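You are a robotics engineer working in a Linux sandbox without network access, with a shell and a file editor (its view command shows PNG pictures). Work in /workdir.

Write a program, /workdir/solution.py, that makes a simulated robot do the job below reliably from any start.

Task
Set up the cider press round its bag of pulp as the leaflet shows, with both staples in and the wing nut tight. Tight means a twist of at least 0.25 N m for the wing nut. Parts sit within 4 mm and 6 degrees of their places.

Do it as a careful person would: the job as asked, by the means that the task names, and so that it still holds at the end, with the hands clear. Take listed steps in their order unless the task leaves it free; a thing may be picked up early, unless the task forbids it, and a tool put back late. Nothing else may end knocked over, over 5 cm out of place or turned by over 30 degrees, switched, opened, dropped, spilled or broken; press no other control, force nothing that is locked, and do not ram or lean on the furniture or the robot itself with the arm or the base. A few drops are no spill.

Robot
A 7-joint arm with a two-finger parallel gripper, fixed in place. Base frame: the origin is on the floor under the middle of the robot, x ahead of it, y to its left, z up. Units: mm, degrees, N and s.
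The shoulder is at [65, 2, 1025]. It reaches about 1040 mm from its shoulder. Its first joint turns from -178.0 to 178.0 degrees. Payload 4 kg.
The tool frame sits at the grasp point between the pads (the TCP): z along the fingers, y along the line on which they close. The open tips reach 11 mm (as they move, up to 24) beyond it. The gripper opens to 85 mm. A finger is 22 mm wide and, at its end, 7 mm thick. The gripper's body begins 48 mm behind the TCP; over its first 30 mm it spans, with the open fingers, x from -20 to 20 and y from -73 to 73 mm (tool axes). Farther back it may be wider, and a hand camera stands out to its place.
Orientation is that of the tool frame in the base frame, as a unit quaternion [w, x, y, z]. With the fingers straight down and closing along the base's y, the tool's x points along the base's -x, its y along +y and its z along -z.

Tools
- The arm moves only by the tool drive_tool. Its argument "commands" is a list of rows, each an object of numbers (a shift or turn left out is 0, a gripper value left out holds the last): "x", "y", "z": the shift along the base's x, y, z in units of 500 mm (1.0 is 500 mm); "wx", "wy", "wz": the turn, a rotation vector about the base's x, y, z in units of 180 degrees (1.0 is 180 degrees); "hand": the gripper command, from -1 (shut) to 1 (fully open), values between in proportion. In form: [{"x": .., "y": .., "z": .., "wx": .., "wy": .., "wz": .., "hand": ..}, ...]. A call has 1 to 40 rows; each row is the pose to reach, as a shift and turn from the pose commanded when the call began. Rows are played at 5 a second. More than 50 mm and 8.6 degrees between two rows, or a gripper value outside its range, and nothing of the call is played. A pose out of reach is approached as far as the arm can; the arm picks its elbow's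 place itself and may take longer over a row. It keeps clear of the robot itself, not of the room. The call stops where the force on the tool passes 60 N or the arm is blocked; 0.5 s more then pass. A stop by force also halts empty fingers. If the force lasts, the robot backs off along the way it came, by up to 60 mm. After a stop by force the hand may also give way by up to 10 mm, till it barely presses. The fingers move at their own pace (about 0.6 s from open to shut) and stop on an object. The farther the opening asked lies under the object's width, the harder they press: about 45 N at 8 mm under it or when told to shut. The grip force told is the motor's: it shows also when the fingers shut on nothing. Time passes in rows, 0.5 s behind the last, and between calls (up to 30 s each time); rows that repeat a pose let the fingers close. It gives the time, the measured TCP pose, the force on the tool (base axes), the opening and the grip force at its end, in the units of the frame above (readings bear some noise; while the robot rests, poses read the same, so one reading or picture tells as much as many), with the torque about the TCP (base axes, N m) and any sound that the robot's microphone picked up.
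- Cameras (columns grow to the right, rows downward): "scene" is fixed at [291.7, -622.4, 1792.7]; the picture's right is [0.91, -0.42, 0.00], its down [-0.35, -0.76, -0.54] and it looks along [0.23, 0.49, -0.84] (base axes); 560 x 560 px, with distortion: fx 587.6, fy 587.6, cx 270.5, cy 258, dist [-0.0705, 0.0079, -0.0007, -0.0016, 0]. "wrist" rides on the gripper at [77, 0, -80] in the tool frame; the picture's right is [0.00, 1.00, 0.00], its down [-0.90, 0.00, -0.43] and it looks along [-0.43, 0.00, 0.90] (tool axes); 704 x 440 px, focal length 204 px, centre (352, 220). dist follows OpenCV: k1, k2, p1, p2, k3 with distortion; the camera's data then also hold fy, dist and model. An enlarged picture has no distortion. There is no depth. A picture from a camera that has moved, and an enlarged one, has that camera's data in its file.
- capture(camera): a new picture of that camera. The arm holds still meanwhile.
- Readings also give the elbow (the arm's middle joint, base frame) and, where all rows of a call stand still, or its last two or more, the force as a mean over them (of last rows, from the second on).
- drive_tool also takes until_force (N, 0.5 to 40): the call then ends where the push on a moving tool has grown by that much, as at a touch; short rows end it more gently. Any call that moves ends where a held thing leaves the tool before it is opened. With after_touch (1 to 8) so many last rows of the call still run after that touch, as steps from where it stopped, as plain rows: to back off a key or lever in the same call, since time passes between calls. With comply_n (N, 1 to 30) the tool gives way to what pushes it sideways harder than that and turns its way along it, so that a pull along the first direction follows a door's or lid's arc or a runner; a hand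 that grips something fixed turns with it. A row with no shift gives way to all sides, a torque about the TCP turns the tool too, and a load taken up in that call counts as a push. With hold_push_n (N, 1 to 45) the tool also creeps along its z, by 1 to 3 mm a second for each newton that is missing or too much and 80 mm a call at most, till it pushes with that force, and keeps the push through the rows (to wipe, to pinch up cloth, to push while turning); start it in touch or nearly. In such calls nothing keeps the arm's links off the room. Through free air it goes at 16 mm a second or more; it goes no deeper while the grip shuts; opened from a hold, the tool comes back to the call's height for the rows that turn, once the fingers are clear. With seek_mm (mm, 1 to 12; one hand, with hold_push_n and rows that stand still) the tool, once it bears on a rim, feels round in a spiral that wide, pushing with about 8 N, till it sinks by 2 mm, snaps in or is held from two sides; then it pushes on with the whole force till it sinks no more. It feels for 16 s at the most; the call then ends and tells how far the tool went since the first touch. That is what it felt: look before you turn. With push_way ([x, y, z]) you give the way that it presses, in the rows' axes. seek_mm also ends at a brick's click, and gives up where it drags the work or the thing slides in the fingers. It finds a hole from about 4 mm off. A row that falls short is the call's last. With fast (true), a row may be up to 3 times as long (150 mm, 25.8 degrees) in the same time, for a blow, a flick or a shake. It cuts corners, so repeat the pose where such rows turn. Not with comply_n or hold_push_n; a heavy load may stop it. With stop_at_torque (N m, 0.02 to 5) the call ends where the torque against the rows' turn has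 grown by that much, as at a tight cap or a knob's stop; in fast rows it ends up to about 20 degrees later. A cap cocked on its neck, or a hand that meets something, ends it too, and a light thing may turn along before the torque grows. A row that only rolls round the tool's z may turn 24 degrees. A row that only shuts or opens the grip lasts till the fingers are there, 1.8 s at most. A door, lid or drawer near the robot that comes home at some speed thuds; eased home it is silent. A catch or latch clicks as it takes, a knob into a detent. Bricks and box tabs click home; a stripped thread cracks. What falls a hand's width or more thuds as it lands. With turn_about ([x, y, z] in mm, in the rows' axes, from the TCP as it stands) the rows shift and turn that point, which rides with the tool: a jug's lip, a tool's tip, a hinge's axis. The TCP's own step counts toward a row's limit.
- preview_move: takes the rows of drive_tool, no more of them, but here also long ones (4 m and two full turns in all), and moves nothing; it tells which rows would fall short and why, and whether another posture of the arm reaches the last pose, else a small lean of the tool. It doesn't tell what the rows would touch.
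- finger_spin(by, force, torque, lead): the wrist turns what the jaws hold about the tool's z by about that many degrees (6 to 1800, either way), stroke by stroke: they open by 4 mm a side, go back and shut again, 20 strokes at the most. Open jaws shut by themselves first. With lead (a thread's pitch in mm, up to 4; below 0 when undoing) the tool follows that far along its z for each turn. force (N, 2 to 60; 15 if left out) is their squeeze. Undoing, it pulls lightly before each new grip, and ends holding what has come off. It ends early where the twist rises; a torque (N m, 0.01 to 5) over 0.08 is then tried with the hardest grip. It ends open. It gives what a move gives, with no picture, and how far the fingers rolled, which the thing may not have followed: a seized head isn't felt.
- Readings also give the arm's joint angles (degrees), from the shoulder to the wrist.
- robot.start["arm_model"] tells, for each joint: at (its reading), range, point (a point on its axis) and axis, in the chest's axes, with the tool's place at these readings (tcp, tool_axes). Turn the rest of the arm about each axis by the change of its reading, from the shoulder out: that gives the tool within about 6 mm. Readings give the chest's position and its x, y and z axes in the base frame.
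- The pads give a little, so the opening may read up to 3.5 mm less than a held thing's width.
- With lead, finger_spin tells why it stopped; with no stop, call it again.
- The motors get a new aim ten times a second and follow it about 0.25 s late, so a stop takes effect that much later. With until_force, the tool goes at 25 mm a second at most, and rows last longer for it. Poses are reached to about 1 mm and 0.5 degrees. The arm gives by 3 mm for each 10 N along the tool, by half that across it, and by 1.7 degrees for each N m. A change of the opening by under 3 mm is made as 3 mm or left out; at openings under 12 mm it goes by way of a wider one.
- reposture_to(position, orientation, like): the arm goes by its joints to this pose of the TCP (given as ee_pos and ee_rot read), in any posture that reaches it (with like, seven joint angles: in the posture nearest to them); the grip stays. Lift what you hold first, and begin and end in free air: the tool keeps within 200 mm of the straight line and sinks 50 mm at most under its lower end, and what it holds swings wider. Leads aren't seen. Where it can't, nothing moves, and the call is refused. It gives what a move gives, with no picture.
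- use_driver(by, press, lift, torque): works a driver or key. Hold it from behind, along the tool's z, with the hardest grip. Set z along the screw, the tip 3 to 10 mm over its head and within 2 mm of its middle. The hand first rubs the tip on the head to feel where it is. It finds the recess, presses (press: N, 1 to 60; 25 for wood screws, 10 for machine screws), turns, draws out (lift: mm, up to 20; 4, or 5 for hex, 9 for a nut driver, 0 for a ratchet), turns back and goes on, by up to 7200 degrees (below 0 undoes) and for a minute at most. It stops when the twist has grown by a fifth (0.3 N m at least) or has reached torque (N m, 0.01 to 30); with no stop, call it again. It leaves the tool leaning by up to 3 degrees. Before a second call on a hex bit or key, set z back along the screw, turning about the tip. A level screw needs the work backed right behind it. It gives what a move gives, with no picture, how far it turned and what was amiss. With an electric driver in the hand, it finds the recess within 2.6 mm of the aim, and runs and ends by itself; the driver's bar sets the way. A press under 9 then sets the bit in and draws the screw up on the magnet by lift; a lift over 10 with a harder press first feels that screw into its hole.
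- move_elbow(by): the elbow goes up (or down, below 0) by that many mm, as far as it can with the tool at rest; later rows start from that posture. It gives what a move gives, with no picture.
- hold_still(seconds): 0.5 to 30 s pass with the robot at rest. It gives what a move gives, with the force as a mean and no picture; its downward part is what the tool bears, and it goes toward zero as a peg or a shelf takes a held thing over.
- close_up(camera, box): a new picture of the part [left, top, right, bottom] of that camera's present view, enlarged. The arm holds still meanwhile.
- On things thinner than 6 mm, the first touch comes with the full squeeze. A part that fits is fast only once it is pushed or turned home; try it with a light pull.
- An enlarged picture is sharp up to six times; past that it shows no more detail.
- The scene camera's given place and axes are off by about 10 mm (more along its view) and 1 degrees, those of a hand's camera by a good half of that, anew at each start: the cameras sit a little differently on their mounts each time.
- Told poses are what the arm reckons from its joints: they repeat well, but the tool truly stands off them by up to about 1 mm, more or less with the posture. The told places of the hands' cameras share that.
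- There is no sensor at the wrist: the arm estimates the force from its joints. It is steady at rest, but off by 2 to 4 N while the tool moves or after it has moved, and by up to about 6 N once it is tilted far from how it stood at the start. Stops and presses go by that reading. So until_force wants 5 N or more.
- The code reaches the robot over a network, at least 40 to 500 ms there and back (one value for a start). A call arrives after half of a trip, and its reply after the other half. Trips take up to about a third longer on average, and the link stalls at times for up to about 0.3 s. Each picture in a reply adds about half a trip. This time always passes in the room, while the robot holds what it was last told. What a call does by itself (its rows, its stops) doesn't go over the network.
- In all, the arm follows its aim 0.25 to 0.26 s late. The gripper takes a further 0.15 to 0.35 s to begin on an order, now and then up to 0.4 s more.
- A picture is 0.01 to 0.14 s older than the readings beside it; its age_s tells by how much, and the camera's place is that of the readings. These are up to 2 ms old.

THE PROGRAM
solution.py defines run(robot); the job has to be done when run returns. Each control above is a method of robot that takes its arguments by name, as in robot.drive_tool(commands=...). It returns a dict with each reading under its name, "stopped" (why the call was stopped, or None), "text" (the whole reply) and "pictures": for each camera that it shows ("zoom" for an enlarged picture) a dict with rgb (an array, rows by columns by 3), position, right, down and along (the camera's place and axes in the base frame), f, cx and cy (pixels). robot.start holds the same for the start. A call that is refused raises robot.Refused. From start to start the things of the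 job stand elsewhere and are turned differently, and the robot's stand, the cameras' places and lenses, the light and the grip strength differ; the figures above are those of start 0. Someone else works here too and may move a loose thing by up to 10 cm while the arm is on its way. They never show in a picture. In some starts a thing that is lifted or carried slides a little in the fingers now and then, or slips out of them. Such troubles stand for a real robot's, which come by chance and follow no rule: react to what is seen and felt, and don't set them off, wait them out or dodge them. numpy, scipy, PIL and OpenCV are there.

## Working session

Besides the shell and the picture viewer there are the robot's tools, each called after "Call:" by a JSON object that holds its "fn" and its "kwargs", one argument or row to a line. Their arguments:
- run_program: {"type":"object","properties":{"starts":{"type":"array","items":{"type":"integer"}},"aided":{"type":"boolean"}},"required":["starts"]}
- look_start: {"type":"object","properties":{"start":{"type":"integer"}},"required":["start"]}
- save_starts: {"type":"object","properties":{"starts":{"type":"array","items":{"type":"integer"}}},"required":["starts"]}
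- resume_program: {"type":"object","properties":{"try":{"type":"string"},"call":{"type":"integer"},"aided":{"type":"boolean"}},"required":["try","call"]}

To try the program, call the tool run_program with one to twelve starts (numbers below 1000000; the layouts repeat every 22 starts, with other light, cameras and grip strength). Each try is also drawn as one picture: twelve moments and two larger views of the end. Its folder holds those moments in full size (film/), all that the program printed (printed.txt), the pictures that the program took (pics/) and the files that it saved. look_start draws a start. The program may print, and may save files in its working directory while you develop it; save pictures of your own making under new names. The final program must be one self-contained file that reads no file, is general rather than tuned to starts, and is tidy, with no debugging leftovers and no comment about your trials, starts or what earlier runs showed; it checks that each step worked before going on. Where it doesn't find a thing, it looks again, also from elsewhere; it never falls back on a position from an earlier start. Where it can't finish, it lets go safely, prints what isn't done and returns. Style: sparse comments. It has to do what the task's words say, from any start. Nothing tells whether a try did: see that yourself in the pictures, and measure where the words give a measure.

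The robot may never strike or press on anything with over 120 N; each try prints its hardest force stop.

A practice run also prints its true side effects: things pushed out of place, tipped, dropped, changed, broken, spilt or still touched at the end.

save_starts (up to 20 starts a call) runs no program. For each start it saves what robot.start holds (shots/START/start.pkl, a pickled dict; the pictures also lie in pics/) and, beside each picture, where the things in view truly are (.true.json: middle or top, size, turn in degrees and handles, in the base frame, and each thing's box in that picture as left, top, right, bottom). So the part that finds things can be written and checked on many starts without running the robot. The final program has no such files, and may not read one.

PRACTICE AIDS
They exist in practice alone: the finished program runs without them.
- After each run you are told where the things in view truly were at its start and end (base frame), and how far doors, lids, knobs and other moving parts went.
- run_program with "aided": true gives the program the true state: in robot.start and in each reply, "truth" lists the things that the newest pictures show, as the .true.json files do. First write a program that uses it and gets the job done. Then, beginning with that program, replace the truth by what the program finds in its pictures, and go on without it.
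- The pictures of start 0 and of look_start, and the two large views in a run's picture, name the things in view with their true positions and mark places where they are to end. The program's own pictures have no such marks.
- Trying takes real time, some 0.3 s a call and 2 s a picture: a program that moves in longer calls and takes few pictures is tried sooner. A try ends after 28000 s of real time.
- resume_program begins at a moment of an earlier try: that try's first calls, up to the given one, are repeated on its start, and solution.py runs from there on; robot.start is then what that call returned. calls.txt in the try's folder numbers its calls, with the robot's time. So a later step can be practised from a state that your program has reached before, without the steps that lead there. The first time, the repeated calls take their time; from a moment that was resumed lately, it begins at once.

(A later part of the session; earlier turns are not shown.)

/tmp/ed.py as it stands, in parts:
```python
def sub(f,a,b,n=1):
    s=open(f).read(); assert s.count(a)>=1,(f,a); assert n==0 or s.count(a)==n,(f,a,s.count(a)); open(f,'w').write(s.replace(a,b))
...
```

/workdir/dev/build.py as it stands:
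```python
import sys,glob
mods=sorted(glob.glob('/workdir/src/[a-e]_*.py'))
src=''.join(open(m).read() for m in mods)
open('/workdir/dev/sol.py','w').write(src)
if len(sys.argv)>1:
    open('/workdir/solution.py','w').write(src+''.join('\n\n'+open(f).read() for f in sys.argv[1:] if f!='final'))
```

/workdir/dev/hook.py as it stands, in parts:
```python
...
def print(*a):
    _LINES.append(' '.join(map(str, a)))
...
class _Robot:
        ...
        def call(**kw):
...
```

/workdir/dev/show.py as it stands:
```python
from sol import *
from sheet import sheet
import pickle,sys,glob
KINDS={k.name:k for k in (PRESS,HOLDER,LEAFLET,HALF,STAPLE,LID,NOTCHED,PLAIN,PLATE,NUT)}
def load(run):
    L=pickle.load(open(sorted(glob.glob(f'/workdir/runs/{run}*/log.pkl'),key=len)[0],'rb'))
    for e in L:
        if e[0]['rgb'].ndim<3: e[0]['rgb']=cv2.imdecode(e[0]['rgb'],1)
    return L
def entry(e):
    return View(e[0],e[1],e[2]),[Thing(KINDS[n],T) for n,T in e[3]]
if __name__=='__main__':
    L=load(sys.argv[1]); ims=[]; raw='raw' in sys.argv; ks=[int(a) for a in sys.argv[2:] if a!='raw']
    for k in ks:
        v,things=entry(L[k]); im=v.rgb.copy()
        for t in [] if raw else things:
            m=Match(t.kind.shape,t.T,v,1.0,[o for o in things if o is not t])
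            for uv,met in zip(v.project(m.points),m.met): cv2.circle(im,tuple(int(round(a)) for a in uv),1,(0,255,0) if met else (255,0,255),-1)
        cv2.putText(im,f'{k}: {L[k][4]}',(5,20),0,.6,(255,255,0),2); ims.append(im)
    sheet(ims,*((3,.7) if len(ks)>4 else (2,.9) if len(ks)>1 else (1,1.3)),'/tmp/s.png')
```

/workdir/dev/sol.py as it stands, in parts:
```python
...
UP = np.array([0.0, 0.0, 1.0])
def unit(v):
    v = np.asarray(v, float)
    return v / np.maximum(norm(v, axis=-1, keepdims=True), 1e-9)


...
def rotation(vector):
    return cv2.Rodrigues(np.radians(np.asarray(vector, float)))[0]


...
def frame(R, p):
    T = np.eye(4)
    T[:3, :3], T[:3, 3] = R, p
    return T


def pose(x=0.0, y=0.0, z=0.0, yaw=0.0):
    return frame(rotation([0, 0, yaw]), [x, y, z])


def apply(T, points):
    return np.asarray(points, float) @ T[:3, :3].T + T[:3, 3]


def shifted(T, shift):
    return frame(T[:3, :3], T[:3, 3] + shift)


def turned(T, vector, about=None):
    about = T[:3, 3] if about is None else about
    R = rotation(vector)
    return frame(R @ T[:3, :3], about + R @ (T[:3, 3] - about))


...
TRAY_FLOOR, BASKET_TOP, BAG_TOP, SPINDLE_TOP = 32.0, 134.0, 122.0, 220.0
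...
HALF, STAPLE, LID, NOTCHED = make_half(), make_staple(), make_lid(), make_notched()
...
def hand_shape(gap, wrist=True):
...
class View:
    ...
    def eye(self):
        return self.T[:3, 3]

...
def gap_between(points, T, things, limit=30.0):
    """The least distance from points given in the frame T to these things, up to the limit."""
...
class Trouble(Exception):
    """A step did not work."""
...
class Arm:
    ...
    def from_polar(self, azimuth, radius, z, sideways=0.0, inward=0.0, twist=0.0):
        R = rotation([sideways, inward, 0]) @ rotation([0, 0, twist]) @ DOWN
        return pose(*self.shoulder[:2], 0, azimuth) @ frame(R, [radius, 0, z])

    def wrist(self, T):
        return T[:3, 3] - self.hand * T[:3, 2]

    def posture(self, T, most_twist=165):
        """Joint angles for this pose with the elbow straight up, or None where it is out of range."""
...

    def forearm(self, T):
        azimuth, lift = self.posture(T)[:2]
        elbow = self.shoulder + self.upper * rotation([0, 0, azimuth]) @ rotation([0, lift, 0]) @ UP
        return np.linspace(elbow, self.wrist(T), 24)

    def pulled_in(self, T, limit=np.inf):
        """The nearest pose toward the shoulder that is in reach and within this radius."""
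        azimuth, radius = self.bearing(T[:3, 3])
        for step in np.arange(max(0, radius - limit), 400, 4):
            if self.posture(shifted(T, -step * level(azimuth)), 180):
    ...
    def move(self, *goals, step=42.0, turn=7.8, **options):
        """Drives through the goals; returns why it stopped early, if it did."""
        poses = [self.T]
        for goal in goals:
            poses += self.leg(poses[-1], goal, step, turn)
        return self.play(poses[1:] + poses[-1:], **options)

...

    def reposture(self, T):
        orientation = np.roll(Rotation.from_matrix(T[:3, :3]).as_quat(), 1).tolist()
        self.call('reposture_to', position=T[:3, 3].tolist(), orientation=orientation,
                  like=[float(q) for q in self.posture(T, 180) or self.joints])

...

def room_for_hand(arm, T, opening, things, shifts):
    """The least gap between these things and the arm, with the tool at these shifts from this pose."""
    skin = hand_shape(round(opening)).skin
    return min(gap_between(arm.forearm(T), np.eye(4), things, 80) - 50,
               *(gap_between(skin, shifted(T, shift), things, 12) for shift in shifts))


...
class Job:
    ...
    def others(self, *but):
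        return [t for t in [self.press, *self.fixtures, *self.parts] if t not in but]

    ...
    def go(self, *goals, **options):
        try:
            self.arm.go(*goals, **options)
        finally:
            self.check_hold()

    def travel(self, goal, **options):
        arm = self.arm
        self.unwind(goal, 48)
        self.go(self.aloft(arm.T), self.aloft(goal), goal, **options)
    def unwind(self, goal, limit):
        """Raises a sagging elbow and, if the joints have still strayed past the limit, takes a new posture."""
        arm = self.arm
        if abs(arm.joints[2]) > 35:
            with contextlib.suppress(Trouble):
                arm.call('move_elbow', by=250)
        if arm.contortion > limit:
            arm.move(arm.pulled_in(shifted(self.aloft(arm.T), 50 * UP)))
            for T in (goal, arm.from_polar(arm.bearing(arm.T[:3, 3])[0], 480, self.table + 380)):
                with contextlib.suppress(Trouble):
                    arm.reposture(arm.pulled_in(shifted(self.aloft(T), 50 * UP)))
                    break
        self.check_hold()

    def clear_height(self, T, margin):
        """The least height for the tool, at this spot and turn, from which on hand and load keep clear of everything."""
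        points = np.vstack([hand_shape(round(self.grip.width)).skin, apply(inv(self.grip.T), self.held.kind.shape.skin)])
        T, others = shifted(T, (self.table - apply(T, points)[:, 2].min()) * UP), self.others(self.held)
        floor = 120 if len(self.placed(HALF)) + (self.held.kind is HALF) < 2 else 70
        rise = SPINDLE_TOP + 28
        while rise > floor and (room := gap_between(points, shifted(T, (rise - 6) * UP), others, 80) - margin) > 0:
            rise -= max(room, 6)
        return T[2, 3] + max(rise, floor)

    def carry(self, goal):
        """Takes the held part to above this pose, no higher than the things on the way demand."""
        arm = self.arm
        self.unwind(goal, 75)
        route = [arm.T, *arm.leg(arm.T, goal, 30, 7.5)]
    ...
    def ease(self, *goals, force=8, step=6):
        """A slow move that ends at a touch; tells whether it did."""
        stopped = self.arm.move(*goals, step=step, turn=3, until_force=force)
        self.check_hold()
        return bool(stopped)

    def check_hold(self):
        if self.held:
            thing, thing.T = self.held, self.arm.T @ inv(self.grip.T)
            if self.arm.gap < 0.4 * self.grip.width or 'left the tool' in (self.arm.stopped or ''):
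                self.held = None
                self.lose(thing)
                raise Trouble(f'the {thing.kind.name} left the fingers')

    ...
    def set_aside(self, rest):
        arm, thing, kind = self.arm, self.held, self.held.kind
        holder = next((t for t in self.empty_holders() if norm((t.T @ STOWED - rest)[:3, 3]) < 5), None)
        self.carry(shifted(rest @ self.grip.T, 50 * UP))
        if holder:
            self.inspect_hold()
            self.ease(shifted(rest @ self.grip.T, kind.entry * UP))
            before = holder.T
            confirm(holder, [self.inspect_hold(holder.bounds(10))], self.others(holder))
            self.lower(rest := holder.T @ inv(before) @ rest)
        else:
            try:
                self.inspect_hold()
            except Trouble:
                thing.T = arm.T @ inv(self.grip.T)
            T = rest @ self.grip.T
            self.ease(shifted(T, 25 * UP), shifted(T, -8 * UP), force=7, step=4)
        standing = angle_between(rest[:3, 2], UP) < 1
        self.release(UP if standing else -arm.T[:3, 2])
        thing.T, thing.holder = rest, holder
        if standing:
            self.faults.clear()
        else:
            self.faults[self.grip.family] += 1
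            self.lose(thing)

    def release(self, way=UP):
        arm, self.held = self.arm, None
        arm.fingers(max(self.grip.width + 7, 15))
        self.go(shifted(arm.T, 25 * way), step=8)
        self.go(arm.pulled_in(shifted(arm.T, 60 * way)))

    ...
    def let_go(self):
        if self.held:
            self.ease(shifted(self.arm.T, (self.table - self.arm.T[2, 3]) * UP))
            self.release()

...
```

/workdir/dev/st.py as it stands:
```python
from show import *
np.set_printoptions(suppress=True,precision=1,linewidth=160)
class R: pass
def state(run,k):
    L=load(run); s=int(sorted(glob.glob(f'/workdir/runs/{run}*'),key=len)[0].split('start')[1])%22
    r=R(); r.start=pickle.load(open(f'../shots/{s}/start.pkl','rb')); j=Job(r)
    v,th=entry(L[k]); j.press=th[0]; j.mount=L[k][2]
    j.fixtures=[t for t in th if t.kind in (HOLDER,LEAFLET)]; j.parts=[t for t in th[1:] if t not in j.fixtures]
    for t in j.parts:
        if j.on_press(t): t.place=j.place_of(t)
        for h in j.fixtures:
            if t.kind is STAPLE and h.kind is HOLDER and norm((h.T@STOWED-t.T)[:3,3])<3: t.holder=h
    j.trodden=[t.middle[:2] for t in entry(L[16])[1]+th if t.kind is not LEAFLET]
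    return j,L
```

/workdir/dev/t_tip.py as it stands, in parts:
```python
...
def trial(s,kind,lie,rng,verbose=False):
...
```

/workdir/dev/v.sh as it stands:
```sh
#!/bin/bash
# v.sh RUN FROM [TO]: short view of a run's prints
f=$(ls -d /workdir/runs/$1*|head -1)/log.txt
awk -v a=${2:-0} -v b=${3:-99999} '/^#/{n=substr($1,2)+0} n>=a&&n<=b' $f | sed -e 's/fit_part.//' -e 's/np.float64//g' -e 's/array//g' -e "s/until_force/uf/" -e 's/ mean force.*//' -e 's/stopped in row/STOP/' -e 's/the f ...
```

```bash
cd /workdir/dev; grep "blocked\|leant" ../runs/018_start6/log.txt | cut -c1-400; cat > /tmp/fk.py <<'EOF'
import sys; sys.path.insert(0,'/workdir/dev')
from st import *
j,L=state('025_start60',98)
st=j.robot.start; am=st['arm_model']; print({k:np.array(v) for k,v in am.items()})
print(j.arm.shoulder,j.arm.upper,j.arm.fore,j.arm.hand)
chest = frame(np.array(st['chest axes']).T, st['chest position'])
def fk(q):
    T=np.eye(4); pts=[]
    for a,p,ax,v in zip(am['at'],am['point'],am['axis'],q):
        pts.append(apply(T,p))
        T=T@turned(np.eye(4),np.array(ax)*(v-a),np.array(p,float))
    pts.append(apply(T,am['tcp']))
    return apply(chest,pts)
for q in ([7,84,48,28,6,110,-117],[6,89,47,23,4,110,-121],[5,89,47,17,4,114,-121],[15,81,46,35,4,110,-123]):
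    P=fk(q); print(q); print(P[[3,4,5,6,7]])
    line=np.linspace(P[3],P[5],40)
    for t in j.others():
        g=gap_between(line,np.eye(4),[t],120)
        if g<120: print('   ',t.kind.name,t.middle,round(g))
T=j.arm.from_polar(-23.3, 563.8, 775.4, -59.5, 23.7, -111.7)
print(j.arm.posture(T), j.arm.forearm(T)[[0,-1]], gap_between(j.arm.forearm(T),np.eye(4),j.others(),150))
EOF
python3 /tmp/fk.py
```

```text
#718 t1625 _round/look_round/look_down/travel/go/go n23  p[  24.4  263.4 1024.5] F[-3.8 -1.9 -0.1] M[0.27, -0.42, 0.17] gap 52.0 gf 0.0 q[176  -5  69 113  10  74 -43] stopped in row 16: the arm was blocked (arm near the robot's body); the commanded pose is now the measured one out of reach, approached as far as the arm can: row 16 (row 16: the arm would meet the robot's body; short by 15.0 mm and 
!! TROUBLE the arm was stopped on its way (stopped in row 16: the arm was blocked (arm near the robot's body); the commanded pose is now the measured one)
{'at': array([   4. ,    1.1,   15.2,   75.7,   -0.3,  103.1, -169.1]), 'range': array([[-175.,  175.],
       [-126.,  126.],
       [-175.,  175.],
       [   2.,  145.],
       [-175.,  175.],
       [-117.,  117.],
       [-175.,  175.]]), 'point': array([[  60. ,    0. , -128.4],
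       [  60.4,   -5.4,    0. ],
       [  64.9,  -11.4,  210.3],
       [  70.2,   -4.9,  420.6],
       [ 270.6,  -37.6,  468.2],
       [ 371.8,  -57.3,  492.4],
       [ 372.1,  -57.1,  324.9]]), 'axis': array([[ 0. ,  0. ,  1. ],
       [-0.1,  1. ,  0. ],
       [-0. , -0. , -1. ],
       [ 0.2,  1. , -0. ],
       [-1. ,  0.2, -0.2],
       [ 0.2,  1. ,  0. ],
       [-0. ,  0. ,  1. ]]), 'slides': array([False, False, False, False, False, False, False]), 'tcp': array([372.4, -57.1, 182.9]), 'tool_axes': array([[-1.,  0., -0.],
       [ 0.,  1., -0.],
       [ 0., -0., -1.]])}
[  59.8   -0.1 1024.8] 420.7144518737222 314.4257861456836 309.5006462029827
[7, 84, 48, 28, 6, 110, -117]
[[ 476.5   43.3 1064.1]
 [ 673.8   -1.5 1013.5]
 [ 774.1  -26.4  990.1]
 [ 669.4 -133.4  915.1]
 [ 580.7 -224.3  851.5]]
    press [562.2  50.7 850. ] 72
    basket half [564.6  92.4 822.9] 117
    notched block [536.6  49.9 889.6] 115
    staple [654.8  50.8 867.7] 113
    basket half [563.9   9.4 822.7] 117
[6, 89, 47, 23, 4, 110, -121]
[[ 479.    36.3 1027.6]
 [ 676.6    1.5  970.7]
 [ 777.2  -18.3  944.1]
 [ 675.1 -126.2  866.7]
 [ 588.6 -217.7  801.1]]
    press [562.2  50.7 850. ] 42
    basket half [564.6  92.4 822.9] 81
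    half lid [565.2  12.1 878.2] 85
    half lid [564.2  89.5 878.6] 81
    notched block [536.6  49.9 889.6] 83
    staple [474.1  50.8 867.6] 107
    staple [654.8  50.8 867.7] 78
    basket half [563.9   9.4 822.7] 81
[5, 89, 47, 17, 4, 114, -121]
[[ 479.6   29.  1027.6]
 [ 682.5    6.3  984.8]
 [ 785.7   -7.4  965.4]
 [ 686.3 -115.7  885.1]
 [ 602.  -207.6  817.2]]
    press [562.2  50.7 850. ] 48
    basket half [564.6  92.4 822.9] 98
    half lid [565.2  12.1 878.2] 97
    half lid [564.2  89.5 878.6] 97
    notched block [536.6  49.9 889.6] 92
    staple [474.1  50.8 867.6] 113
    staple [654.8  50.8 867.7] 88
    basket half [563.9   9.4 822.7] 98
[15, 81, 46, 35, 4, 110, -123]
[[ 463.8  100.4 1086.2]
 [ 661.1   68.7 1026.3]
 [ 761.5   50.4  998.1]
 [ 659.4  -55.9  918.6]
 [ 572.9 -146.1  851.3]]
    press [562.2  50.7 850. ] 78
    staple [654.8  50.8 867.7] 106
[np.float64(-2.1069999094849545), np.float64(90.49781618801147), 0.0, np.float64(20.037116363056942), np.float64(46.516185069341276), np.float64(114.8209394554673), np.float64(-130.8971812820003)] [[ 480.2  -15.6 1021.1]
 [ 774.5  -26.4  910.9]] 60.26594543457031
```

```bash
cd /workdir; rm -rf src_bak6; cp -r src src_bak6; cat /tmp/ed.py; cat > /tmp/e1.py <<'EOF'
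exec(open('/tmp/ed.py').read())
sub(D,'''    def forearm(self, T):
        azimuth, lift = self.posture(T)[:2]
        elbow = self.shoulder + self.upper * rotation([0, 0, azimuth]) @ rotation([0, lift, 0]) @ UP
        return np.linspace(elbow, self.wrist(T), 24)
''','''    def forearm(self, T):
        """Points along the forearm, with the elbow straight up and sagged to either side."""
        line = self.wrist(T) - self.shoulder
        way, span = unit(line), np.clip(norm(line), 265, self.reach)
        along = (span ** 2 + self.upper ** 2 - self.fore ** 2) / (2 * span)
        above = np.sqrt(self.upper ** 2 - along ** 2) * unit(UP - way[2] * way)
        elbows = [self.shoulder + along * way + rotation(sag * way) @ above for sag in (-40, 0, 40)]
        return np.linspace(elbows, self.wrist(T), 24).reshape(-1, 3)
''')
sub(D,'''    def reposture(self, T):
''','''    def raise_elbow(self):
        if abs(self.joints[2]) > 35:
            with contextlib.suppress(Trouble):
                self.call('move_elbow', by=250)

    def reposture(self, T):
''')
sub(E,'''        if abs(arm.joints[2]) > 35:
            with contextlib.suppress(Trouble):
                arm.call('move_elbow', by=250)
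        if arm.contortion''','''        arm.raise_elbow()
        if arm.contortion''')
sub(E,'''def room_for_hand(arm, T, opening, things, shifts):
    """The least gap between these things and the arm, with the tool at these shifts from this pose."""
    skin = hand_shape(round(opening)).skin
    return min(gap_between(arm.forearm(T), np.eye(4), things, 80) - 50,
               *(gap_between(skin, shifted(T, shift), things, 12) for shift in shifts))
''','''def room_for_forearm(arm, poses, things):
    return gap_between(np.vstack([arm.forearm(T) for T in poses]), np.eye(4), things, 85) - 55


def room_for_hand(arm, T, opening, things, shifts):
    """The least gap between these things and the arm, with the tool at these shifts from this pose."""
    skin = hand_shape(round(opening)).skin
    return min(room_for_forearm(arm, [shifted(T, -back * T[:3, 2]) for back in (0, 45, 90)], things),
               *(gap_between(skin, shifted(T, shift), things, 12) for shift in shifts))
''')
sub(E,'''        rise = SPINDLE_TOP + 28
        while rise > floor and (room := gap_between(points, shifted(T, (rise - 6) * UP), others, 80) - margin) > 0:
            rise -= max(room, 6)
        return T[2, 3] + max(rise, floor)
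''','''        rise = SPINDLE_TOP + 28
        while rise > floor:
            lower = shifted(T, (rise - 6) * UP)
            room = min(gap_between(points, lower, others, 80) - margin, room_for_forearm(self.arm, [lower], others))
            if room <= 0:
                break
            rise -= max(room, 6)
        return T[2, 3] + max(rise, floor)
''')
sub(E,'''        self.check_hold()
        return bool(stopped)
''','''        self.check_hold()
        if 'blocked' in (stopped or ''):
            raise Trouble('the arm is blocked')
        return bool(stopped)
''')
sub(E,'''        self.carry(shifted(rest @ self.grip.T, 50 * UP))
        if holder:''','''        self.carry(shifted(rest @ self.grip.T, 50 * UP))
        arm.raise_elbow()
        if holder:''')
sub(E,'''            self.ease(shifted(self.arm.T, (self.table - self.arm.T[2, 3]) * UP))
            self.release()''','''            self.arm.move(shifted(self.arm.T, (self.table - self.arm.T[2, 3]) * UP), step=6, until_force=8)
            self.release()''')
EOF
python3 /tmp/e1.py; cd dev; python3 build.py hook.py; python3 /tmp/fk.py | tail -3; cat t_plan.py
```

```text
def sub(f,a,b,n=1):
    s=open(f).read(); assert s.count(a)>=1,(f,a); assert n==0 or s.count(a)==n,(f,a,s.count(a)); open(f,'w').write(s.replace(a,b))
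A='/workdir/src/a_geo.py'; B='/workdir/src/b_parts.py'; D='/workdir/src/d_arm.py'; E='/workdir/src/e_job.py'; C='/workdir/src/c_see.py'
    staple [654.8  50.8 867.7] 106
[np.float64(-2.1069999094849545), np.float64(90.49781618801147), 0.0, np.float64(20.037116363056942), np.float64(46.516185069341276), np.float64(114.8209394554673), np.float64(-130.8971812820003)] [[ 479.4   24.7 1006.7]
 [ 774.5  -26.4  910.9]] 32.178260803222656
from sol import *
from lay import truth,to_thing
import pickle,sys,time
np.set_printoptions(suppress=True,precision=0,linewidth=160)
class R: pass
def world(s):
    r=R(); r.start=pickle.load(open(f'../shots/{s}/start.pkl','rb')); j=Job(r)
    j.parts=[x for x in map(to_thing,truth(s)) if x]
    st=[t for t in j.parts if t.kind is STAPLE]
    m=(st[0].middle+st[1].middle)/2; d=unit(st[0].middle-st[1].middle); n=np.array([d[1],-d[0],0]); n*=np.sign(n[0]); c=m+118*n
    j.press=Thing(PRESS,pose(c[0],c[1],740,np.degrees(np.arctan2(n[1],n[0]))))
    j.fixtures=[Thing(HOLDER,t.T@pose(z=-36)) for t in st]
    for t,h in zip(st,j.fixtures): t.holder=h
    for t in j.parts:
        if t.kind is not STAPLE: t.T[2,3]=740
    j.trodden=[t.middle[:2] for t in j.parts]
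    return j
if __name__=='__main__':
  for s in map(int,sys.argv[1:]):
    j=world(s); out=[]; t0=time.time()
    for kind in STEPS:
        for _ in range(3):
            try:
                grip,goal,thing,final=j.choose(kind)
                if grip is None: raise Trouble()
            except Trouble as e:
                out.append(kind.name[:5]+' NONE'); final=True
                if not j.loose(kind): break
                thing=j.loose(kind)[0]; goal=j.goals(kind)[0]
            else:
                a=angle_between(grip.T[:3,2],-UP)
                if a>8.5 or not final or grip.cost>2.5: out.append(f'{kind.name[:5]} {grip.cost:.1f}/{a:.0f}'+('' if final else f' RELAY{goal[:2,3]}'))
            thing.T=goal
            if final: thing.place=int(np.argmin([norm((j.press.T @ place - goal)[:3] @ [*kind.shape.middle, 1]) for place in kind.places])); break
    print(s,' | '.join(out),round(time.time()-t0))
```

```bash
cd /workdir/dev; export OMP_NUM_THREADS=1; (timeout 550 python3 t_plan.py $(seq 0 21) > /tmp/p1.txt 2>&1 &) ; timeout 550 python3 t_tip.py 8 notched plain lid nut plate staple half > /tmp/p2.txt 2>&1; cat /tmp/p1.txt | cut -c1-200; cat /tmp/p2.txt | cut -c1-330
```

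```text
0 press 2.4/24 | wing  1.6/16 RELAY[ 621. -275.] 8
1 notch 2.4/16 5
2 plain 7.0/18 | wing  5.2/32 RELAY[ 521. -300.] 12
3 half  1.6/16 | press 2.4/24 6
4 plain 5.4/40 RELAY[ 513. -265.] | wing  2.8/8 RELAY[ 467. -370.] 22
5 notch 2.4/16 RELAY[ 568. -320.] | wing  14.0/43 RELAY[ 533. -370.] 33
6 half  1.6/16 | press 1.6/16 6
7  5
8  5
9 plain 8.0/16 RELAY[558. 288.] | wing  5.2/32 RELAY[ 558. -287.] 16
10 baske 5.9/32 RELAY[ 592. -250.] 8
11  5
12 baske 5.1/24 RELAY[ 579. -275.] | wing  0.8/8 RELAY[ 551. -345.] 10
13 wing  4.0/40 RELAY[ 589. -333.] 7
14 baske 4.8/8 | notch 8.8/18 RELAY[119. 673.] 19
15 wing  0.8/8 RELAY[ 546. -257.] 8
16 plain 3.0/16 5
17 press 1.6/16 7
18  5
19  8
20 plain 3.0/16 | wing  8.4/25 RELAY[ 562. -224.] 8
21  8
notched 1 8/8 2s | ok: ->0(10) c2 ; ->0(10) c10 ; ->0(5) c2 ; ->0(10) c3 ; ->0(5) c2 ; ->0(10) c3 ; ->0(10) c6 ; ->0(5) c2 | bad: 
notched 2 8/8 2s | ok: ->1 c2 ->0(10) c2 ; ->1 c2 ->0(10) c2 ; ->1 c4 ->0(10) c3 ; ->1 c2 ->0(10) c2 ; ->1 c7 ->0(10) c2 ; ->1 c2 ->0(5) c2 ; ->1 c3 ->0( | bad: 
notched 3 8/8 2s | ok: ->1 c4 ->0(5) c2 ; ->1 c4 ->0(5) c3 ; ->1 c5 ->0(5) c2 ; ->1 c4 ->0(10) c2 ; ->1 c4 ->0(5) c2 ; ->1 c4 ->0(5) c2 ; ->1 c4 ->0(5) c | bad: 
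plain 1 8/8 1s | ok: ->0(20) c2 ; ->0 c3 ; ->0(25) c5 ; ->0(5) c2 ; ->0(20) c2 ; ->0(30) c6 ; ->0 c3 ; ->0(15) c2 | bad: 
lid 1 8/8 2s | ok: ->0(25) c4 ; ->0(30) c3 ; ->0(30) c3 ; ->0(30) c3 ; ->0(25) c4 ; ->0(25) c4 ; ->0(30) c3 ; ->0(25) c4 | bad: 
```

```bash
cd /workdir/dev; export OMP_NUM_THREADS=1; cat /tmp/p2.txt | tail -5; (timeout 500 python3 t_tip.py 8 nut plate > /tmp/p3.txt 2>&1 &) ; timeout 500 python3 t_tip.py 6 staple half > /tmp/p4.txt 2>&1; sleep 5; cat /tmp/p3.txt /tmp/p4.txt | cut -c1-330; pgrep -af t_tip
```

```text
notched 1 8/8 2s | ok: ->0(10) c2 ; ->0(10) c10 ; ->0(5) c2 ; ->0(10) c3 ; ->0(5) c2 ; ->0(10) c3 ; ->0(10) c6 ; ->0(5) c2 | bad: 
notched 2 8/8 2s | ok: ->1 c2 ->0(10) c2 ; ->1 c2 ->0(10) c2 ; ->1 c4 ->0(10) c3 ; ->1 c2 ->0(10) c2 ; ->1 c7 ->0(10) c2 ; ->1 c2 ->0(5) c2 ; ->1 c3 ->0( | bad: 
notched 3 8/8 2s | ok: ->1 c4 ->0(5) c2 ; ->1 c4 ->0(5) c3 ; ->1 c5 ->0(5) c2 ; ->1 c4 ->0(10) c2 ; ->1 c4 ->0(5) c2 ; ->1 c4 ->0(5) c2 ; ->1 c4 ->0(5) c | bad: 
plain 1 8/8 1s | ok: ->0(20) c2 ; ->0 c3 ; ->0(25) c5 ; ->0(5) c2 ; ->0(20) c2 ; ->0(30) c6 ; ->0 c3 ; ->0(15) c2 | bad: 
lid 1 8/8 2s | ok: ->0(25) c4 ; ->0(30) c3 ; ->0(30) c3 ; ->0(30) c3 ; ->0(25) c4 ; ->0(25) c4 ; ->0(30) c3 ; ->0(25) c4 | bad: 
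nut 1 8/8 0s | ok: ->0(15) c4 ; ->0(20) c3 ; ->0(25) c4 ; ->0(15) c4 ; ->0(15) c4 ; ->0(20) c3 ; ->0(15) c4 ; ->0(25) c4 | bad: 
nut 2 8/8 0s | ok: ->0(15) c4 ; ->0(15) c4 ; ->0(20) c3 ; ->0(20) c3 ; ->0(15) c4 ; ->0(20) c3 ; ->0(20) c3 ; ->0(20) c3 | bad: 
plate 1 8/8 1s | ok: ->0(70) c14 ; ->0(70) c14 ; ->0(70) c14 ; ->0(70) c14 ; ->0(70) c14 ; ->0(70) c14 ; ->0(70) c14 ; ->0(70) c14 | bad: 
staple 1 6/6 6s | ok: ->1 c7 ->0 c7 ; ->1 c6 ->0 c9 ; ->1 c8 ->0 c7 ; ->1 c4 ->0 c8 ; ->1 c5 ->0 c7 ; ->1 c4 ->0 c8 | bad: 
half 1 6/6 1s | ok: ->0(15) c10 ; ->0 c9 ; ->0 c11 ; ->0 c11 ; ->0(5) c11 ; ->0 c9 | bad: 
half 2 5/6 13s | ok: PUSH ->0 c15 ; ->0 c7 ; ->0 c7 ; ->0 c7 ; ->0 c7 | bad: r694 gap9 PUSH PUSH NOPUSH
half 3 6/6 7s | ok: ->1 c11 ->0 c11 ; ->3 c9 ->1 c12 ->0 c11 ; ->3 c9 ->1 c11 ->0 c11 ; ->1 c11 ->0 c11 ; ->1 c16 ->0(15) c10 ; ->1 c11 ->0(15) c10 | bad: 
```

```bash
cd /workdir/dev; export OMP_NUM_THREADS=1; cat > /tmp/l2.py <<'EOF'
import sys; sys.path.insert(0,'/workdir/dev')
from t_tip import *
rng=np.random.default_rng(2)
for k in range(4):
    t0=time.time(); r=trial(int(rng.integers(22)),LID,2,rng); print(r,round(time.time()-t0),flush=True)
EOF
timeout 400 python3 /tmp/l2.py
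```

```text
(True, ['r516 gap24', '->2 c9', '->0(65) c14']) 133
(True, ['r504 gap26', '->2 c9', '->0(65) c14']) 115
(True, ['r516 gap24', '->0(65) c14']) 5
```

```bash
cd /workdir/dev; pgrep -af "t_tip|t_plan|l2.py"; python3 build.py hook.py; diff -r ../src ../src_bak6 | grep -c '^[<>]'; python3 -c "import ast;ast.parse(open('/workdir/solution.py').read());print('ok')"
```

```text
36
ok
```

Call:
{"fn": "run_program", "kwargs": {
  "starts": [60,80,1,66,4,5],
  "aided": true
}}

```text
start 60: the program ran to its end; ended at 1204 s after 498 calls; force stops 0; side effects: none; picture: runs/026_start60/film.png
truly, at the start (base frame, mm): basket half middle [772.0, -137.0, 791.0], turned -67.0 degrees; locking staple middle [447.0, -130.0, 772.0], turned -90.0 degrees; half lid middle [513.0, -229.0, 757.0], turned -90.0 degrees; notched block middle [440.0, 360.0, 753.0], turned -97.0 degrees; plain block middle [702.0, 440.0, 752.0], turned -24.0 degrees; basket half middle [669.0, 173.0, 791.0], turned 50.0 degrees; locking staple middle [447.0, 230.0, 772.0], turned -90.0 degrees; half lid middle [461.0, -438.0, 757.0], turned 10.0 degrees; notched block middle [550.0, 397.0, 753.0], turned 150.0 degrees; plain block middle [600.0, 296.0, 752.0], turned 177.0 degrees; pressure plate middle [662.0, -404.0, 751.0], turned 55.0 degrees; wing nut middle [594.0, -109.0, 758.0], turned -93.0 degrees
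truly, at the end (base frame, mm): basket half middle [566.0, 9.0, 823.0], turned -90.0 degrees; locking staple middle [655.0, 49.0, 870.0], turned 90.0 degrees; half lid middle [565.0, 10.0, 879.0], turned -90.0 degrees; notched block middle [594.0, 50.0, 891.0], turned 90.0 degrees; plain block middle [565.0, 25.0, 910.0], turned -180.0 degrees; basket half middle [566.0, 91.0, 823.0], turned 90.0 degrees; locking staple middle [476.0, 50.0, 870.0], turned -90.0 degrees; half lid middle [566.0, 90.0, 879.0], turned 90.0 degrees; notched block middle [538.0, 50.0, 891.0], turned -90.0 degrees; plain block middle [564.0, 73.0, 910.0], turned -180.0 degrees; pressure plate middle [564.0, 50.0, 933.0], turned -41.0 degrees; wing nut middle [565.0, 50.0, 962.0], turned -37.0 degrees
#104 half lid did not go down into its place; #110 half lid did not go down into its place; #156 notched block left the fingers; #298 plain block is not in its place [4 troubles]

start 80: the program ran to its end; ended at 988 s after 367 calls; force stops 0; side effects: none; picture: runs/026_start80/film.png
truly, at the start (base frame, mm): basket half middle [632.0, 485.0, 791.0], turned 26.0 degrees; locking staple middle [408.0, 224.0, 772.0], turned -45.0 degrees; half lid middle [542.0, 224.0, 757.0], turned -75.0 degrees; notched block middle [373.0, 597.0, 753.0], turned -115.0 degrees; plain block middle [90.0, 479.0, 752.0], turned 134.0 degrees; basket half middle [59.0, 698.0, 791.0], turned -152.0 degrees; locking staple middle [153.0, 479.0, 772.0], turned -45.0 degrees; half lid middle [590.0, 50.0, 757.0], turned -86.0 degrees; notched block middle [202.0, 808.0, 753.0], turned 156.0 degrees; plain block middle [214.0, 554.0, 752.0], turned -64.0 degrees; pressure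 plate middle [653.0, 290.0, 751.0], turned 136.0 degrees; wing nut middle [694.0, 148.0, 758.0], turned -15.0 degrees
truly, at the end (base frame, mm): basket half middle [393.0, 406.0, 823.0], turned -45.0 degrees; locking staple middle [428.0, 497.0, 870.0], turned 137.0 degrees; half lid middle [392.0, 407.0, 879.0], turned -45.0 degrees; notched block middle [384.0, 455.0, 891.0], turned -44.0 degrees; plain block middle [381.0, 419.0, 910.0], turned -134.0 degrees; basket half middle [335.0, 463.0, 823.0], turned 135.0 degrees; locking staple middle [301.0, 372.0, 870.0], turned -43.0 degrees; half lid middle [336.0, 463.0, 879.0], turned 135.0 degrees; notched block middle [345.0, 415.0, 891.0], turned 136.0 degrees; plain block middle [347.0, 452.0, 910.0], turned -134.0 degrees; pressure plate middle [365.0, 435.0, 933.0], turned 36.0 degrees; wing nut middle [364.0, 435.0, 962.0], turned 6.0 degrees
 [0 troubles]

start 1: the program ran to its end; ended at 1323 s after 477 calls; force stops 0; side effects: none; picture: runs/026_start1/film.png
truly, at the start (base frame, mm): basket half middle [627.0, -72.0, 791.0], turned 83.0 degrees; locking staple middle [397.0, -130.0, 772.0], turned -90.0 degrees; half lid middle [413.0, -253.0, 757.0], turned 170.0 degrees; notched block middle [528.0, 492.0, 753.0], turned -14.0 degrees; plain block middle [628.0, 320.0, 752.0], turned 155.0 degrees; basket half middle [582.0, 192.0, 791.0], turned 66.0 degrees; locking staple middle [397.0, 230.0, 772.0], turned -90.0 degrees; half lid middle [671.0, -410.0, 757.0], turned 0.0 degrees; notched block middle [343.0, 170.0, 753.0], turned 92.0 degrees; plain block middle [581.0, 410.0, 752.0], turned -158.0 degrees; pressure plate middle [728.0, -225.0, 751.0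], turned 143.0 degrees; wing nut middle [465.0, -429.0, 758.0], turned -163.0 degrees
truly, at the end (base frame, mm): basket half middle [515.0, 10.0, 823.0], turned -90.0 degrees; locking staple middle [604.0, 51.0, 870.0], turned -90.0 degrees; half lid middle [515.0, 11.0, 879.0], turned -90.0 degrees; notched block middle [544.0, 49.0, 891.0], turned 89.0 degrees; plain block middle [515.0, 26.0, 910.0], turned 179.0 degrees; basket half middle [515.0, 91.0, 823.0], turned 90.0 degrees; locking staple middle [425.0, 50.0, 870.0], turned -89.0 degrees; half lid middle [515.0, 89.0, 879.0], turned 89.0 degrees; notched block middle [488.0, 50.0, 891.0], turned 89.0 degrees; plain block middle [517.0, 73.0, 910.0], turned 179.0 degrees; pressure plate middle [515.0, 50.0, 933.0], turned 43.0 degrees; wing nut middle [515.0, 50.0, 962.0], turned -54.0 degrees
#33 basket half is not where it was; #152 notched block left the fingers; #191 notched block is not seen in the fingers; #302 plain block left the fingers; #358 wing nut left the fingers [5 troubles]

start 66: the program ran to its end; ended at 845 s after 323 calls; force stops 0; side effects: none; picture: runs/026_start66/film.png
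truly, at the start (base frame, mm): basket half middle [476.0, -69.0, 791.0], turned 176.0 degrees; locking staple middle [497.0, -230.0, 772.0], turned -90.0 degrees; half lid middle [776.0, -171.0, 757.0], turned -104.0 degrees; notched block middle [454.0, 106.0, 753.0], turned -87.0 degrees; plain block middle [599.0, 228.0, 752.0], turned 70.0 degrees; basket half middle [650.0, 106.0, 791.0], turned -87.0 degrees; locking staple middle [497.0, 130.0, 772.0], turned -90.0 degrees; half lid middle [608.0, -275.0, 757.0], turned -130.0 degrees; notched block middle [507.0, 309.0, 753.0], turned -128.0 degrees; plain block middle [684.0, 322.0, 752.0], turned -1.0 degrees; pressure plate middle [728.0, -516.0, 751.0], turned 108.0 degrees; wing nut middle [712.0, -407.0, 758.0], turned -22.0 degrees
truly, at the end (base frame, mm): basket half middle [615.0, -91.0, 823.0], turned -90.0 degrees; locking staple middle [526.0, -50.0, 870.0], turned -90.0 degrees; half lid middle [615.0, -11.0, 879.0], turned 90.0 degrees; notched block middle [644.0, -50.0, 891.0], turned -90.0 degrees; plain block middle [617.0, -26.0, 910.0], turned 0.0 degrees; basket half middle [615.0, -9.0, 823.0], turned 90.0 degrees; locking staple middle [705.0, -50.0, 870.0], turned 91.0 degrees; half lid middle [615.0, -89.0, 879.0], turned -90.0 degrees; notched block middle [588.0, -50.0, 891.0], turned 90.0 degrees; plain block middle [615.0, -74.0, 910.0], turned 0.0 degrees; pressure plate middle [615.0, -51.0, 933.0], turned 171.0 degrees; wing nut middle [615.0, -50.0, 962.0], turned -39.0 degrees; leaflet middle [926.0, 156.0, 873.0], turned -77.0 degrees
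 [0 troubles]

start 4: the program ran to its end; ended at 1107 s after 406 calls; force stops 0; side effects: none; picture: runs/026_start4/film.png
truly, at the start (base frame, mm): basket half middle [542.0, -236.0, 791.0], turned 88.0 degrees; locking staple middle [397.0, -230.0, 772.0], turned -90.0 degrees; half lid middle [549.0, -347.0, 757.0], turned -104.0 degrees; notched block middle [463.0, 338.0, 753.0], turned -85.0 degrees; plain block middle [385.0, 275.0, 752.0], turned -104.0 degrees; basket half middle [564.0, 162.0, 791.0], turned 99.0 degrees; locking staple middle [397.0, 130.0, 772.0], turned -90.0 degrees; half lid middle [453.0, -513.0, 757.0], turned 82.0 degrees; notched block middle [653.0, 345.0, 753.0], turned -176.0 degrees; plain block middle [359.0, -19.0, 752.0], turned -84.0 degrees; pressure plate middle [699.0, -324.0, 751.0], turned -105.0 degrees; wing nut middle [598.0, -490.0, 758.0], turned 45.0 degrees
truly, at the end (base frame, mm): basket half middle [515.0, -91.0, 823.0], turned -90.0 degrees; locking staple middle [426.0, -50.0, 870.0], turned -90.0 degrees; half lid middle [515.0, -90.0, 879.0], turned -89.0 degrees; notched block middle [486.0, -51.0, 891.0], turned 91.0 degrees; plain block middle [515.0, -27.0, 910.0], turned -179.0 degrees; basket half middle [515.0, -10.0, 823.0], turned 90.0 degrees; locking staple middle [605.0, -50.0, 870.0], turned 90.0 degrees; half lid middle [516.0, -11.0, 879.0], turned 90.0 degrees; notched block middle [543.0, -51.0, 891.0], turned 91.0 degrees; plain block middle [515.0, -74.0, 910.0], turned -179.0 degrees; pressure plate middle [514.0, -50.0, 933.0], turned 174.0 degrees; wing nut middle [515.0, -50.0, 962.0], turned 138.0 degrees
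#53 basket half left the fingers [1 troubles]

start 5: the program ran to its end; ended at 1260 s after 445 calls; force stops 0; side effects: none; picture: runs/026_start5/film.png
truly, at the start (base frame, mm): basket half middle [582.0, -248.0, 791.0], turned 92.0 degrees; locking staple middle [447.0, -280.0, 772.0], turned -90.0 degrees; half lid middle [558.0, -353.0, 757.0], turned -82.0 degrees; notched block middle [401.0, 81.0, 753.0], turned 76.0 degrees; plain block middle [542.0, 237.0, 752.0], turned -98.0 degrees; basket half middle [614.0, 50.0, 791.0], turned 73.0 degrees; locking staple middle [447.0, 80.0, 772.0], turned -90.0 degrees; half lid middle [514.0, -540.0, 757.0], turned 31.0 degrees; notched block middle [449.0, 301.0, 753.0], turned 86.0 degrees; plain block middle [633.0, 321.0, 752.0], turned 23.0 degrees; pressure plate middle [641.0, -467.0, 751.0], turned 56.0 degrees; wing nut middle [695.0, -604.0, 758.0], turned 42.0 degrees
truly, at the end (base frame, mm): basket half middle [565.0, -140.0, 823.0], turned -90.0 degrees; locking staple middle [476.0, -99.0, 870.0], turned -91.0 degrees; half lid middle [566.0, -59.0, 879.0], turned 90.0 degrees; notched block middle [593.0, -101.0, 891.0], turned -90.0 degrees; plain block middle [564.0, -125.0, 910.0], turned 180.0 degrees; basket half middle [565.0, -59.0, 823.0], turned 90.0 degrees; locking staple middle [655.0, -99.0, 870.0], turned 90.0 degrees; half lid middle [565.0, -139.0, 879.0], turned -90.0 degrees; notched block middle [537.0, -100.0, 891.0], turned -90.0 degrees; plain block middle [566.0, -77.0, 910.0], turned 0.0 degrees; pressure plate middle [564.0, -101.0, 933.0], turned -56.0 degrees; wing nut middle [565.0, -100.0, 962.0], turned 132.0 degrees; leaflet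 middle [890.0, 34.0, 873.0], turned -98.0 degrees
#52 basket half left the fingers; #84 basket half is not where it was; #252 plain block left the fingers; #291 pressure plate left the fingers [4 troubles]
```

```bash
cd /workdir/dev; grep -c "blocked\|leant" ../runs/026*/log.txt; grep -ho "hardest press of base, trunk or arm so far: [0-9]* N" ../runs/026*/log.txt | sort | uniq -c; W=230 ./v.sh 026_start60 88 122
```

```text
../runs/026_start1/log.txt:0
../runs/026_start4/log.txt:0
../runs/026_start5/log.txt:0
../runs/026_start60/log.txt:0
../runs/026_start66/log.txt:0
../runs/026_start80/log.txt:0
#88 t198 work/advance/set_in_place/lower/ease n24 {'uf': 7} p[654.9 49.3 903. ] F[-3.1 -0.7 1.9] M[0.37, -0.42, 0.01] gap 8.0 gf 25.7 q[-1 46 -12 64 9 70 79] STOP 20: touch
#89 t200 work/advance/set_in_place/release n4 p[654.9 49.3 903. ] F[-2.8 -0.5 1.4] M[0.35, -0.42, -0.02] gap 15.0 gf 0.0 q[-1 46 -12 64 9 70 79] 
#90 t202 work/advance/set_in_place/release/go/go n7 p[655. 49.8 928.5] F[-2.2 -0.1 -1.8] M[0.1, -0.32, -0.08] gap 15.0 gf 0.0 q[-1 45 -12 62 9 74 80] 
#91 t203 work/advance/set_in_place/release/go/go n5 p[655.1 50. 988.3] F[-0.9 -1.1 -1.3] M[0.28, -0.05, -0.07] gap 15.0 gf 0.0 q[0 43 -12 54 8 83 80] 
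#92 pic34 work/advance/set_in_place
 drift [-0.1 -0.1 0. ]
 fit staple 0.82 moved [-0. -0.2 -1.9] [0.1 -0.1 -0.1] at [654.3 50.1 868. ] yaw -90.0 tilt 0.1
 plan half lid [511.6 -228.2 756.9] cost 0.02 (([48. , -0. , 44.3]), 33, ([-27.8, 510.4, 784.2, 0. , 0. , 73. ]), ([0.2, 503.9, 906.2, 0. , 0.1, 44.8])) 0.2s
 plan half lid [459.9 -436.7 756.9] cost 0.18 (([48. , 0. , 44.3]), 33, ([-46.7, 597.3, 784.2, 0. , 0. , 11.5]), ([0.2, 503.9, 906.2, 0. , 0.1, -135.2])) 0.1s
#93 t208 work/advance/take/travel/go/go n19 p[511.9 -239. 879.2] F[-2.1 -1.3 -1.3] M[0.39, -0.35, 0.13] gap 33.2 gf 0.0 q[-29 36 -2 87 2 56 72] 
#94 pic35 work/advance/take/grasp
 fit half lid 0.77 moved [0.6 0. -0. ] [-0. -0. 0.2] at [512.1 -228.2 756.9] yaw -89.6 tilt 0.0
#95 t210 work/advance/take/grasp/go/go n2 p[512.7 -237.6 854. ] F[-0.4 -2.3 -2.4] M[0.55, -0.13, 0.09] gap 33.2 gf 0.1 q[-29 38 -2 89 2 52 72] 
#96 t214 work/advance/take/grasp/ease n15 {'uf': 10} p[513.6 -238.7 783.9] F[-1.3 -1.2 -0.9] M[0.26, -0.24, -0.03] gap 33.2 gf 0.0 q[-29 45 -2 92 2 43 72] 
#97 pic36 work/advance/take/grasp
 fit half lid 0.79 moved [-0.3 -0.4 0. ] [-0. 0. -0.2] at [511.9 -228.6 756.9] yaw -89.8 tilt 0.0
#98 t216 work/advance/take/grasp n4 p[513.6 -238.7 784. ] F[-1.7 -1.1 -0.9] M[0.29, -0.29, -0.02] gap 15.7 gf 26.0 q[-29 45 -2 92 2 43 72] 
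#99 t218 work/advance/take/go/go n7 p[513.4 -238.3 834.3] F[-2.9 -1. -0.5] M[0.25, -0.42, -0.11] gap 15.7 gf 25.7 q[-30 40 -3 90 2 50 72] 
#100 t221 k/advance/set_in_place/bring/carry/go/go n12 p[565.4 -26.7 939.7] F[-0.8 -2. -2.5] M[0.35, -0.31, -0.12] gap 15.7 gf 26.1 q[-5 32 -3 83 1 65 48] 
#101 pic37 /advance/set_in_place/bring/inspect_hold
 fit half lid 0.80 moved [0. 0.4 -0. ] [-0.6 -0.5 -0.2] at [563.9 -16.8 912.7] yaw -89.6 tilt 0.8
 fit half lid 0.79 moved [0. 0.5 0. ] [-0.5 -0.4 -0.2] at [563.9 -16.8 912.7] yaw -89.7 tilt 0.6
#102 t225 work/advance/set_in_place/bring/ease n11 {'uf': 8} p[565.1 -6.8 925.9] F[-0.5 -2.5 0.1] M[0.46, -0.16, -0.06] gap 15.7 gf 26.0 q[-3 33 -3 84 1 63 45] 
#103 pic38 /advance/set_in_place/bring/inspect_hold
 fit half lid 0.78 moved [0.9 0.2 -4.6] [-0.2 -8.4 -0. ] at [564.5 3.6 903.6] yaw -89.7 tilt 8.5
 fit half lid 0.58 moved [-0.1 0.3 -0.4] [-1.8 -1.7 -0.5] at [563.8 2.9 899.3] yaw -89.7 tilt 2.4
 drift [0.1 0.1 -0.1]
#104 t229 work/advance/set_in_place/lower/ease n19 {'uf': 7} p[562.4 -0.6 904. ] F[-0.9 -2.4 1.2] M[0.52, -0.1, -0.02] gap 15.7 gf 26.2 q[-9 31 -6 94 -5 51 51] STOP 16: touch
!! TROUBLE the half lid did not go down into its place
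#105 t232 work/back_off/ease n9 {'uf': 20} p[562.3 -0.8 964.1] F[-1.6 -1.6 -1.6] M[0.36, -0.33, -0.09] gap 15.7 gf 25.7 q[-9 27 -7 88 -5 60 50] 
#106 t235 k/advance/set_in_place/bring/carry/go/go n9 p[563. -29.6 987.8] F[0.1 -0.8 -1.2] M[0.29, 0.08, 0.02] gap 15.7 gf 25.8 q[-12 26 -6 85 -5 65 54] 
#107 pic39 /advance/set_in_place/bring/inspect_hold
 fit half lid 0.77 moved [-0.4 0.1 2.2] [-0.1 1.7 -0.1] at [564.4 -16.9 964.3] yaw -89.5 tilt 1.5
 fit half lid 0.71 moved [-0. -0.1 0.2] [0.1 0.4 -0.1] at [564.3 -16.7 966.3] yaw -89.5 tilt 0.3
#108 t240 work/advance/set_in_place/bring/ease n18 {'uf': 8} p[561.5 -8.5 920.4] F[-1.6 -2.9 -1. ] M[0.52, -0.14, 0.0] gap 15.7 gf 25.9 q[-10 29 -7 93 -4 53 52] 
#109 pic40 /advance/set_in_place/bring/inspect_hold
 fit half lid 0.88 moved [-0.1 0.3 1.9] [-0.7 0.7 -0.2] at [563.4 4.1 897.2] yaw -89.9 tilt 1.3
 fit half lid 0.83 moved [-0. 0.2 0.2] [-0.2 -0.1 -0.2] at [563.2 4.1 898.9] yaw -89.9 tilt 0.4
 drift [0.2 0.2 -0.2]
#110 t244 work/advance/set_in_place/lower/ease n19 {'uf': 7} p[563.1 -1.3 903.9] F[-2.5 -1.2 -0.4] M[0.22, -0.36, 0.0] gap 15.7 gf 25.6 q[-9 31 -7 93 -4 51 51] STOP 17: touch
!! TROUBLE the half lid did not go down into its place
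#111 t248 work/back_off/ease n9 {'uf': 20} p[562.5 -1.5 963.7] F[-2.5 -0.9 -3.3] M[0.28, -0.25, -0.06] gap 15.7 gf 25.7 q[-9 27 -7 88 -4 60 50] 
#112 t253 k/advance/put_down/set_aside/carry/go/go n20 p[562.2 -254.8 849.3] F[-0.8 0.3 -0.7] M[0.06, -0.17, -0.02] gap 15.7 gf 25.7 q[-38 53 -23 65 17 74 151] 
#113 pic41 /advance/put_down/set_aside/inspect_hold
 fit half lid 0.84 moved [0.2 0.1 1.7] [-0.2 0.3 0.1] at [549. -251.6 825.8] yaw -0.6 tilt 0.3
 fit half lid 0.84 moved [0.2 0. 1.3] [-0.3 0.2 0.1] at [549. -251.7 826.2] yaw -0.6 tilt 0.1
#114 t259 work/advance/put_down/set_aside/ease n26 {'uf': 7} p[561.9 -254.9 782.3] F[-3.4 -1.3 0.4] M[0.4, -0.53, -0.02] gap 15.7 gf 26.3 q[-38 58 -22 68 19 66 151] STOP 24: touch
#115 t260 work/advance/put_down/set_aside/release n4 p[561.8 -254.8 782.2] F[-3.1 -1.5 -0.1] M[0.4, -0.49, -0.01] gap 22.4 gf 0.0 q[-38 58 -22 68 19 66 151] 
#116 t262 advance/put_down/set_aside/release/go/go n7 p[561.7 -254.5 807.2] F[-1.6 -0.1 -0.9] M[0.17, -0.3, -0.16] gap 22.4 gf 0.1 q[-38 56 -23 67 18 69 151] 
#117 t264 advance/put_down/set_aside/release/go/go n5 p[561.7 -255.2 867.1] F[-0.9 1.6 0.2] M[-0.07, -0.13, -0.17] gap 22.4 gf 0.1 q[-39 52 -24 64 17 76 152] 
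 plan half lid [548.9 -251.8 756.9] cost 0.11 (([48. , 0. , 44.3]), 33, ([-26.8, 558.5, 784.2, 0. , -0. , -3.2]), ([0.2, 503.9, 906.2, 0. , 0.1, -120.2])) 0.2s
 plan half lid [459.9 -436.7 756.9] cost 0.18 (([48. , 0. , 44.3]), 33, ([-46.7, 597.3, 784.2, 0. , 0. , 11.5]), ([0.2, 503.9, 906.2, 0. , 0.1, -135.2])) 0.1s
#118 t272 work/advance/take/travel/go/go n37 p[559.6 -251.6 879.5] F[-1.1 -1.8 -2. ] M[0.33, -0.17, -0.17] gap 33.2 gf 0.0 q[-22 42 10 76 -7 62 2] 
#119 pic42 work/advance/take/grasp
 fit half lid 0.77 moved [1. -0.5 -0. ] [0. -0. -0.6] at [549.9 -252.3 756.9] yaw -0.6 tilt 0.0
#120 t274 work/advance/take/grasp/go/go n2 p[559.7 -253.5 853.8] F[-2.4 -1.6 0. ] M[0.3, -0.41, -0.09] gap 33.2 gf 0.0 q[-22 44 10 78 -8 59 2] 
#121 t278 work/advance/take/grasp/ease n15 {'uf': 10} p[560.3 -253. 784.2] F[-1.5 -1.8 0.7] M[0.45, -0.27, -0.09] gap 33.2 gf 0.1 q[-22 50 9 81 -8 50 2] 
#122 pic43 work/advance/take/grasp
 fit half lid 0.71 moved [0.1 -0.1 -0. ] [0. 0. 0.] at [550. -252.4 756.9] yaw -0.6 tilt 0.0
```

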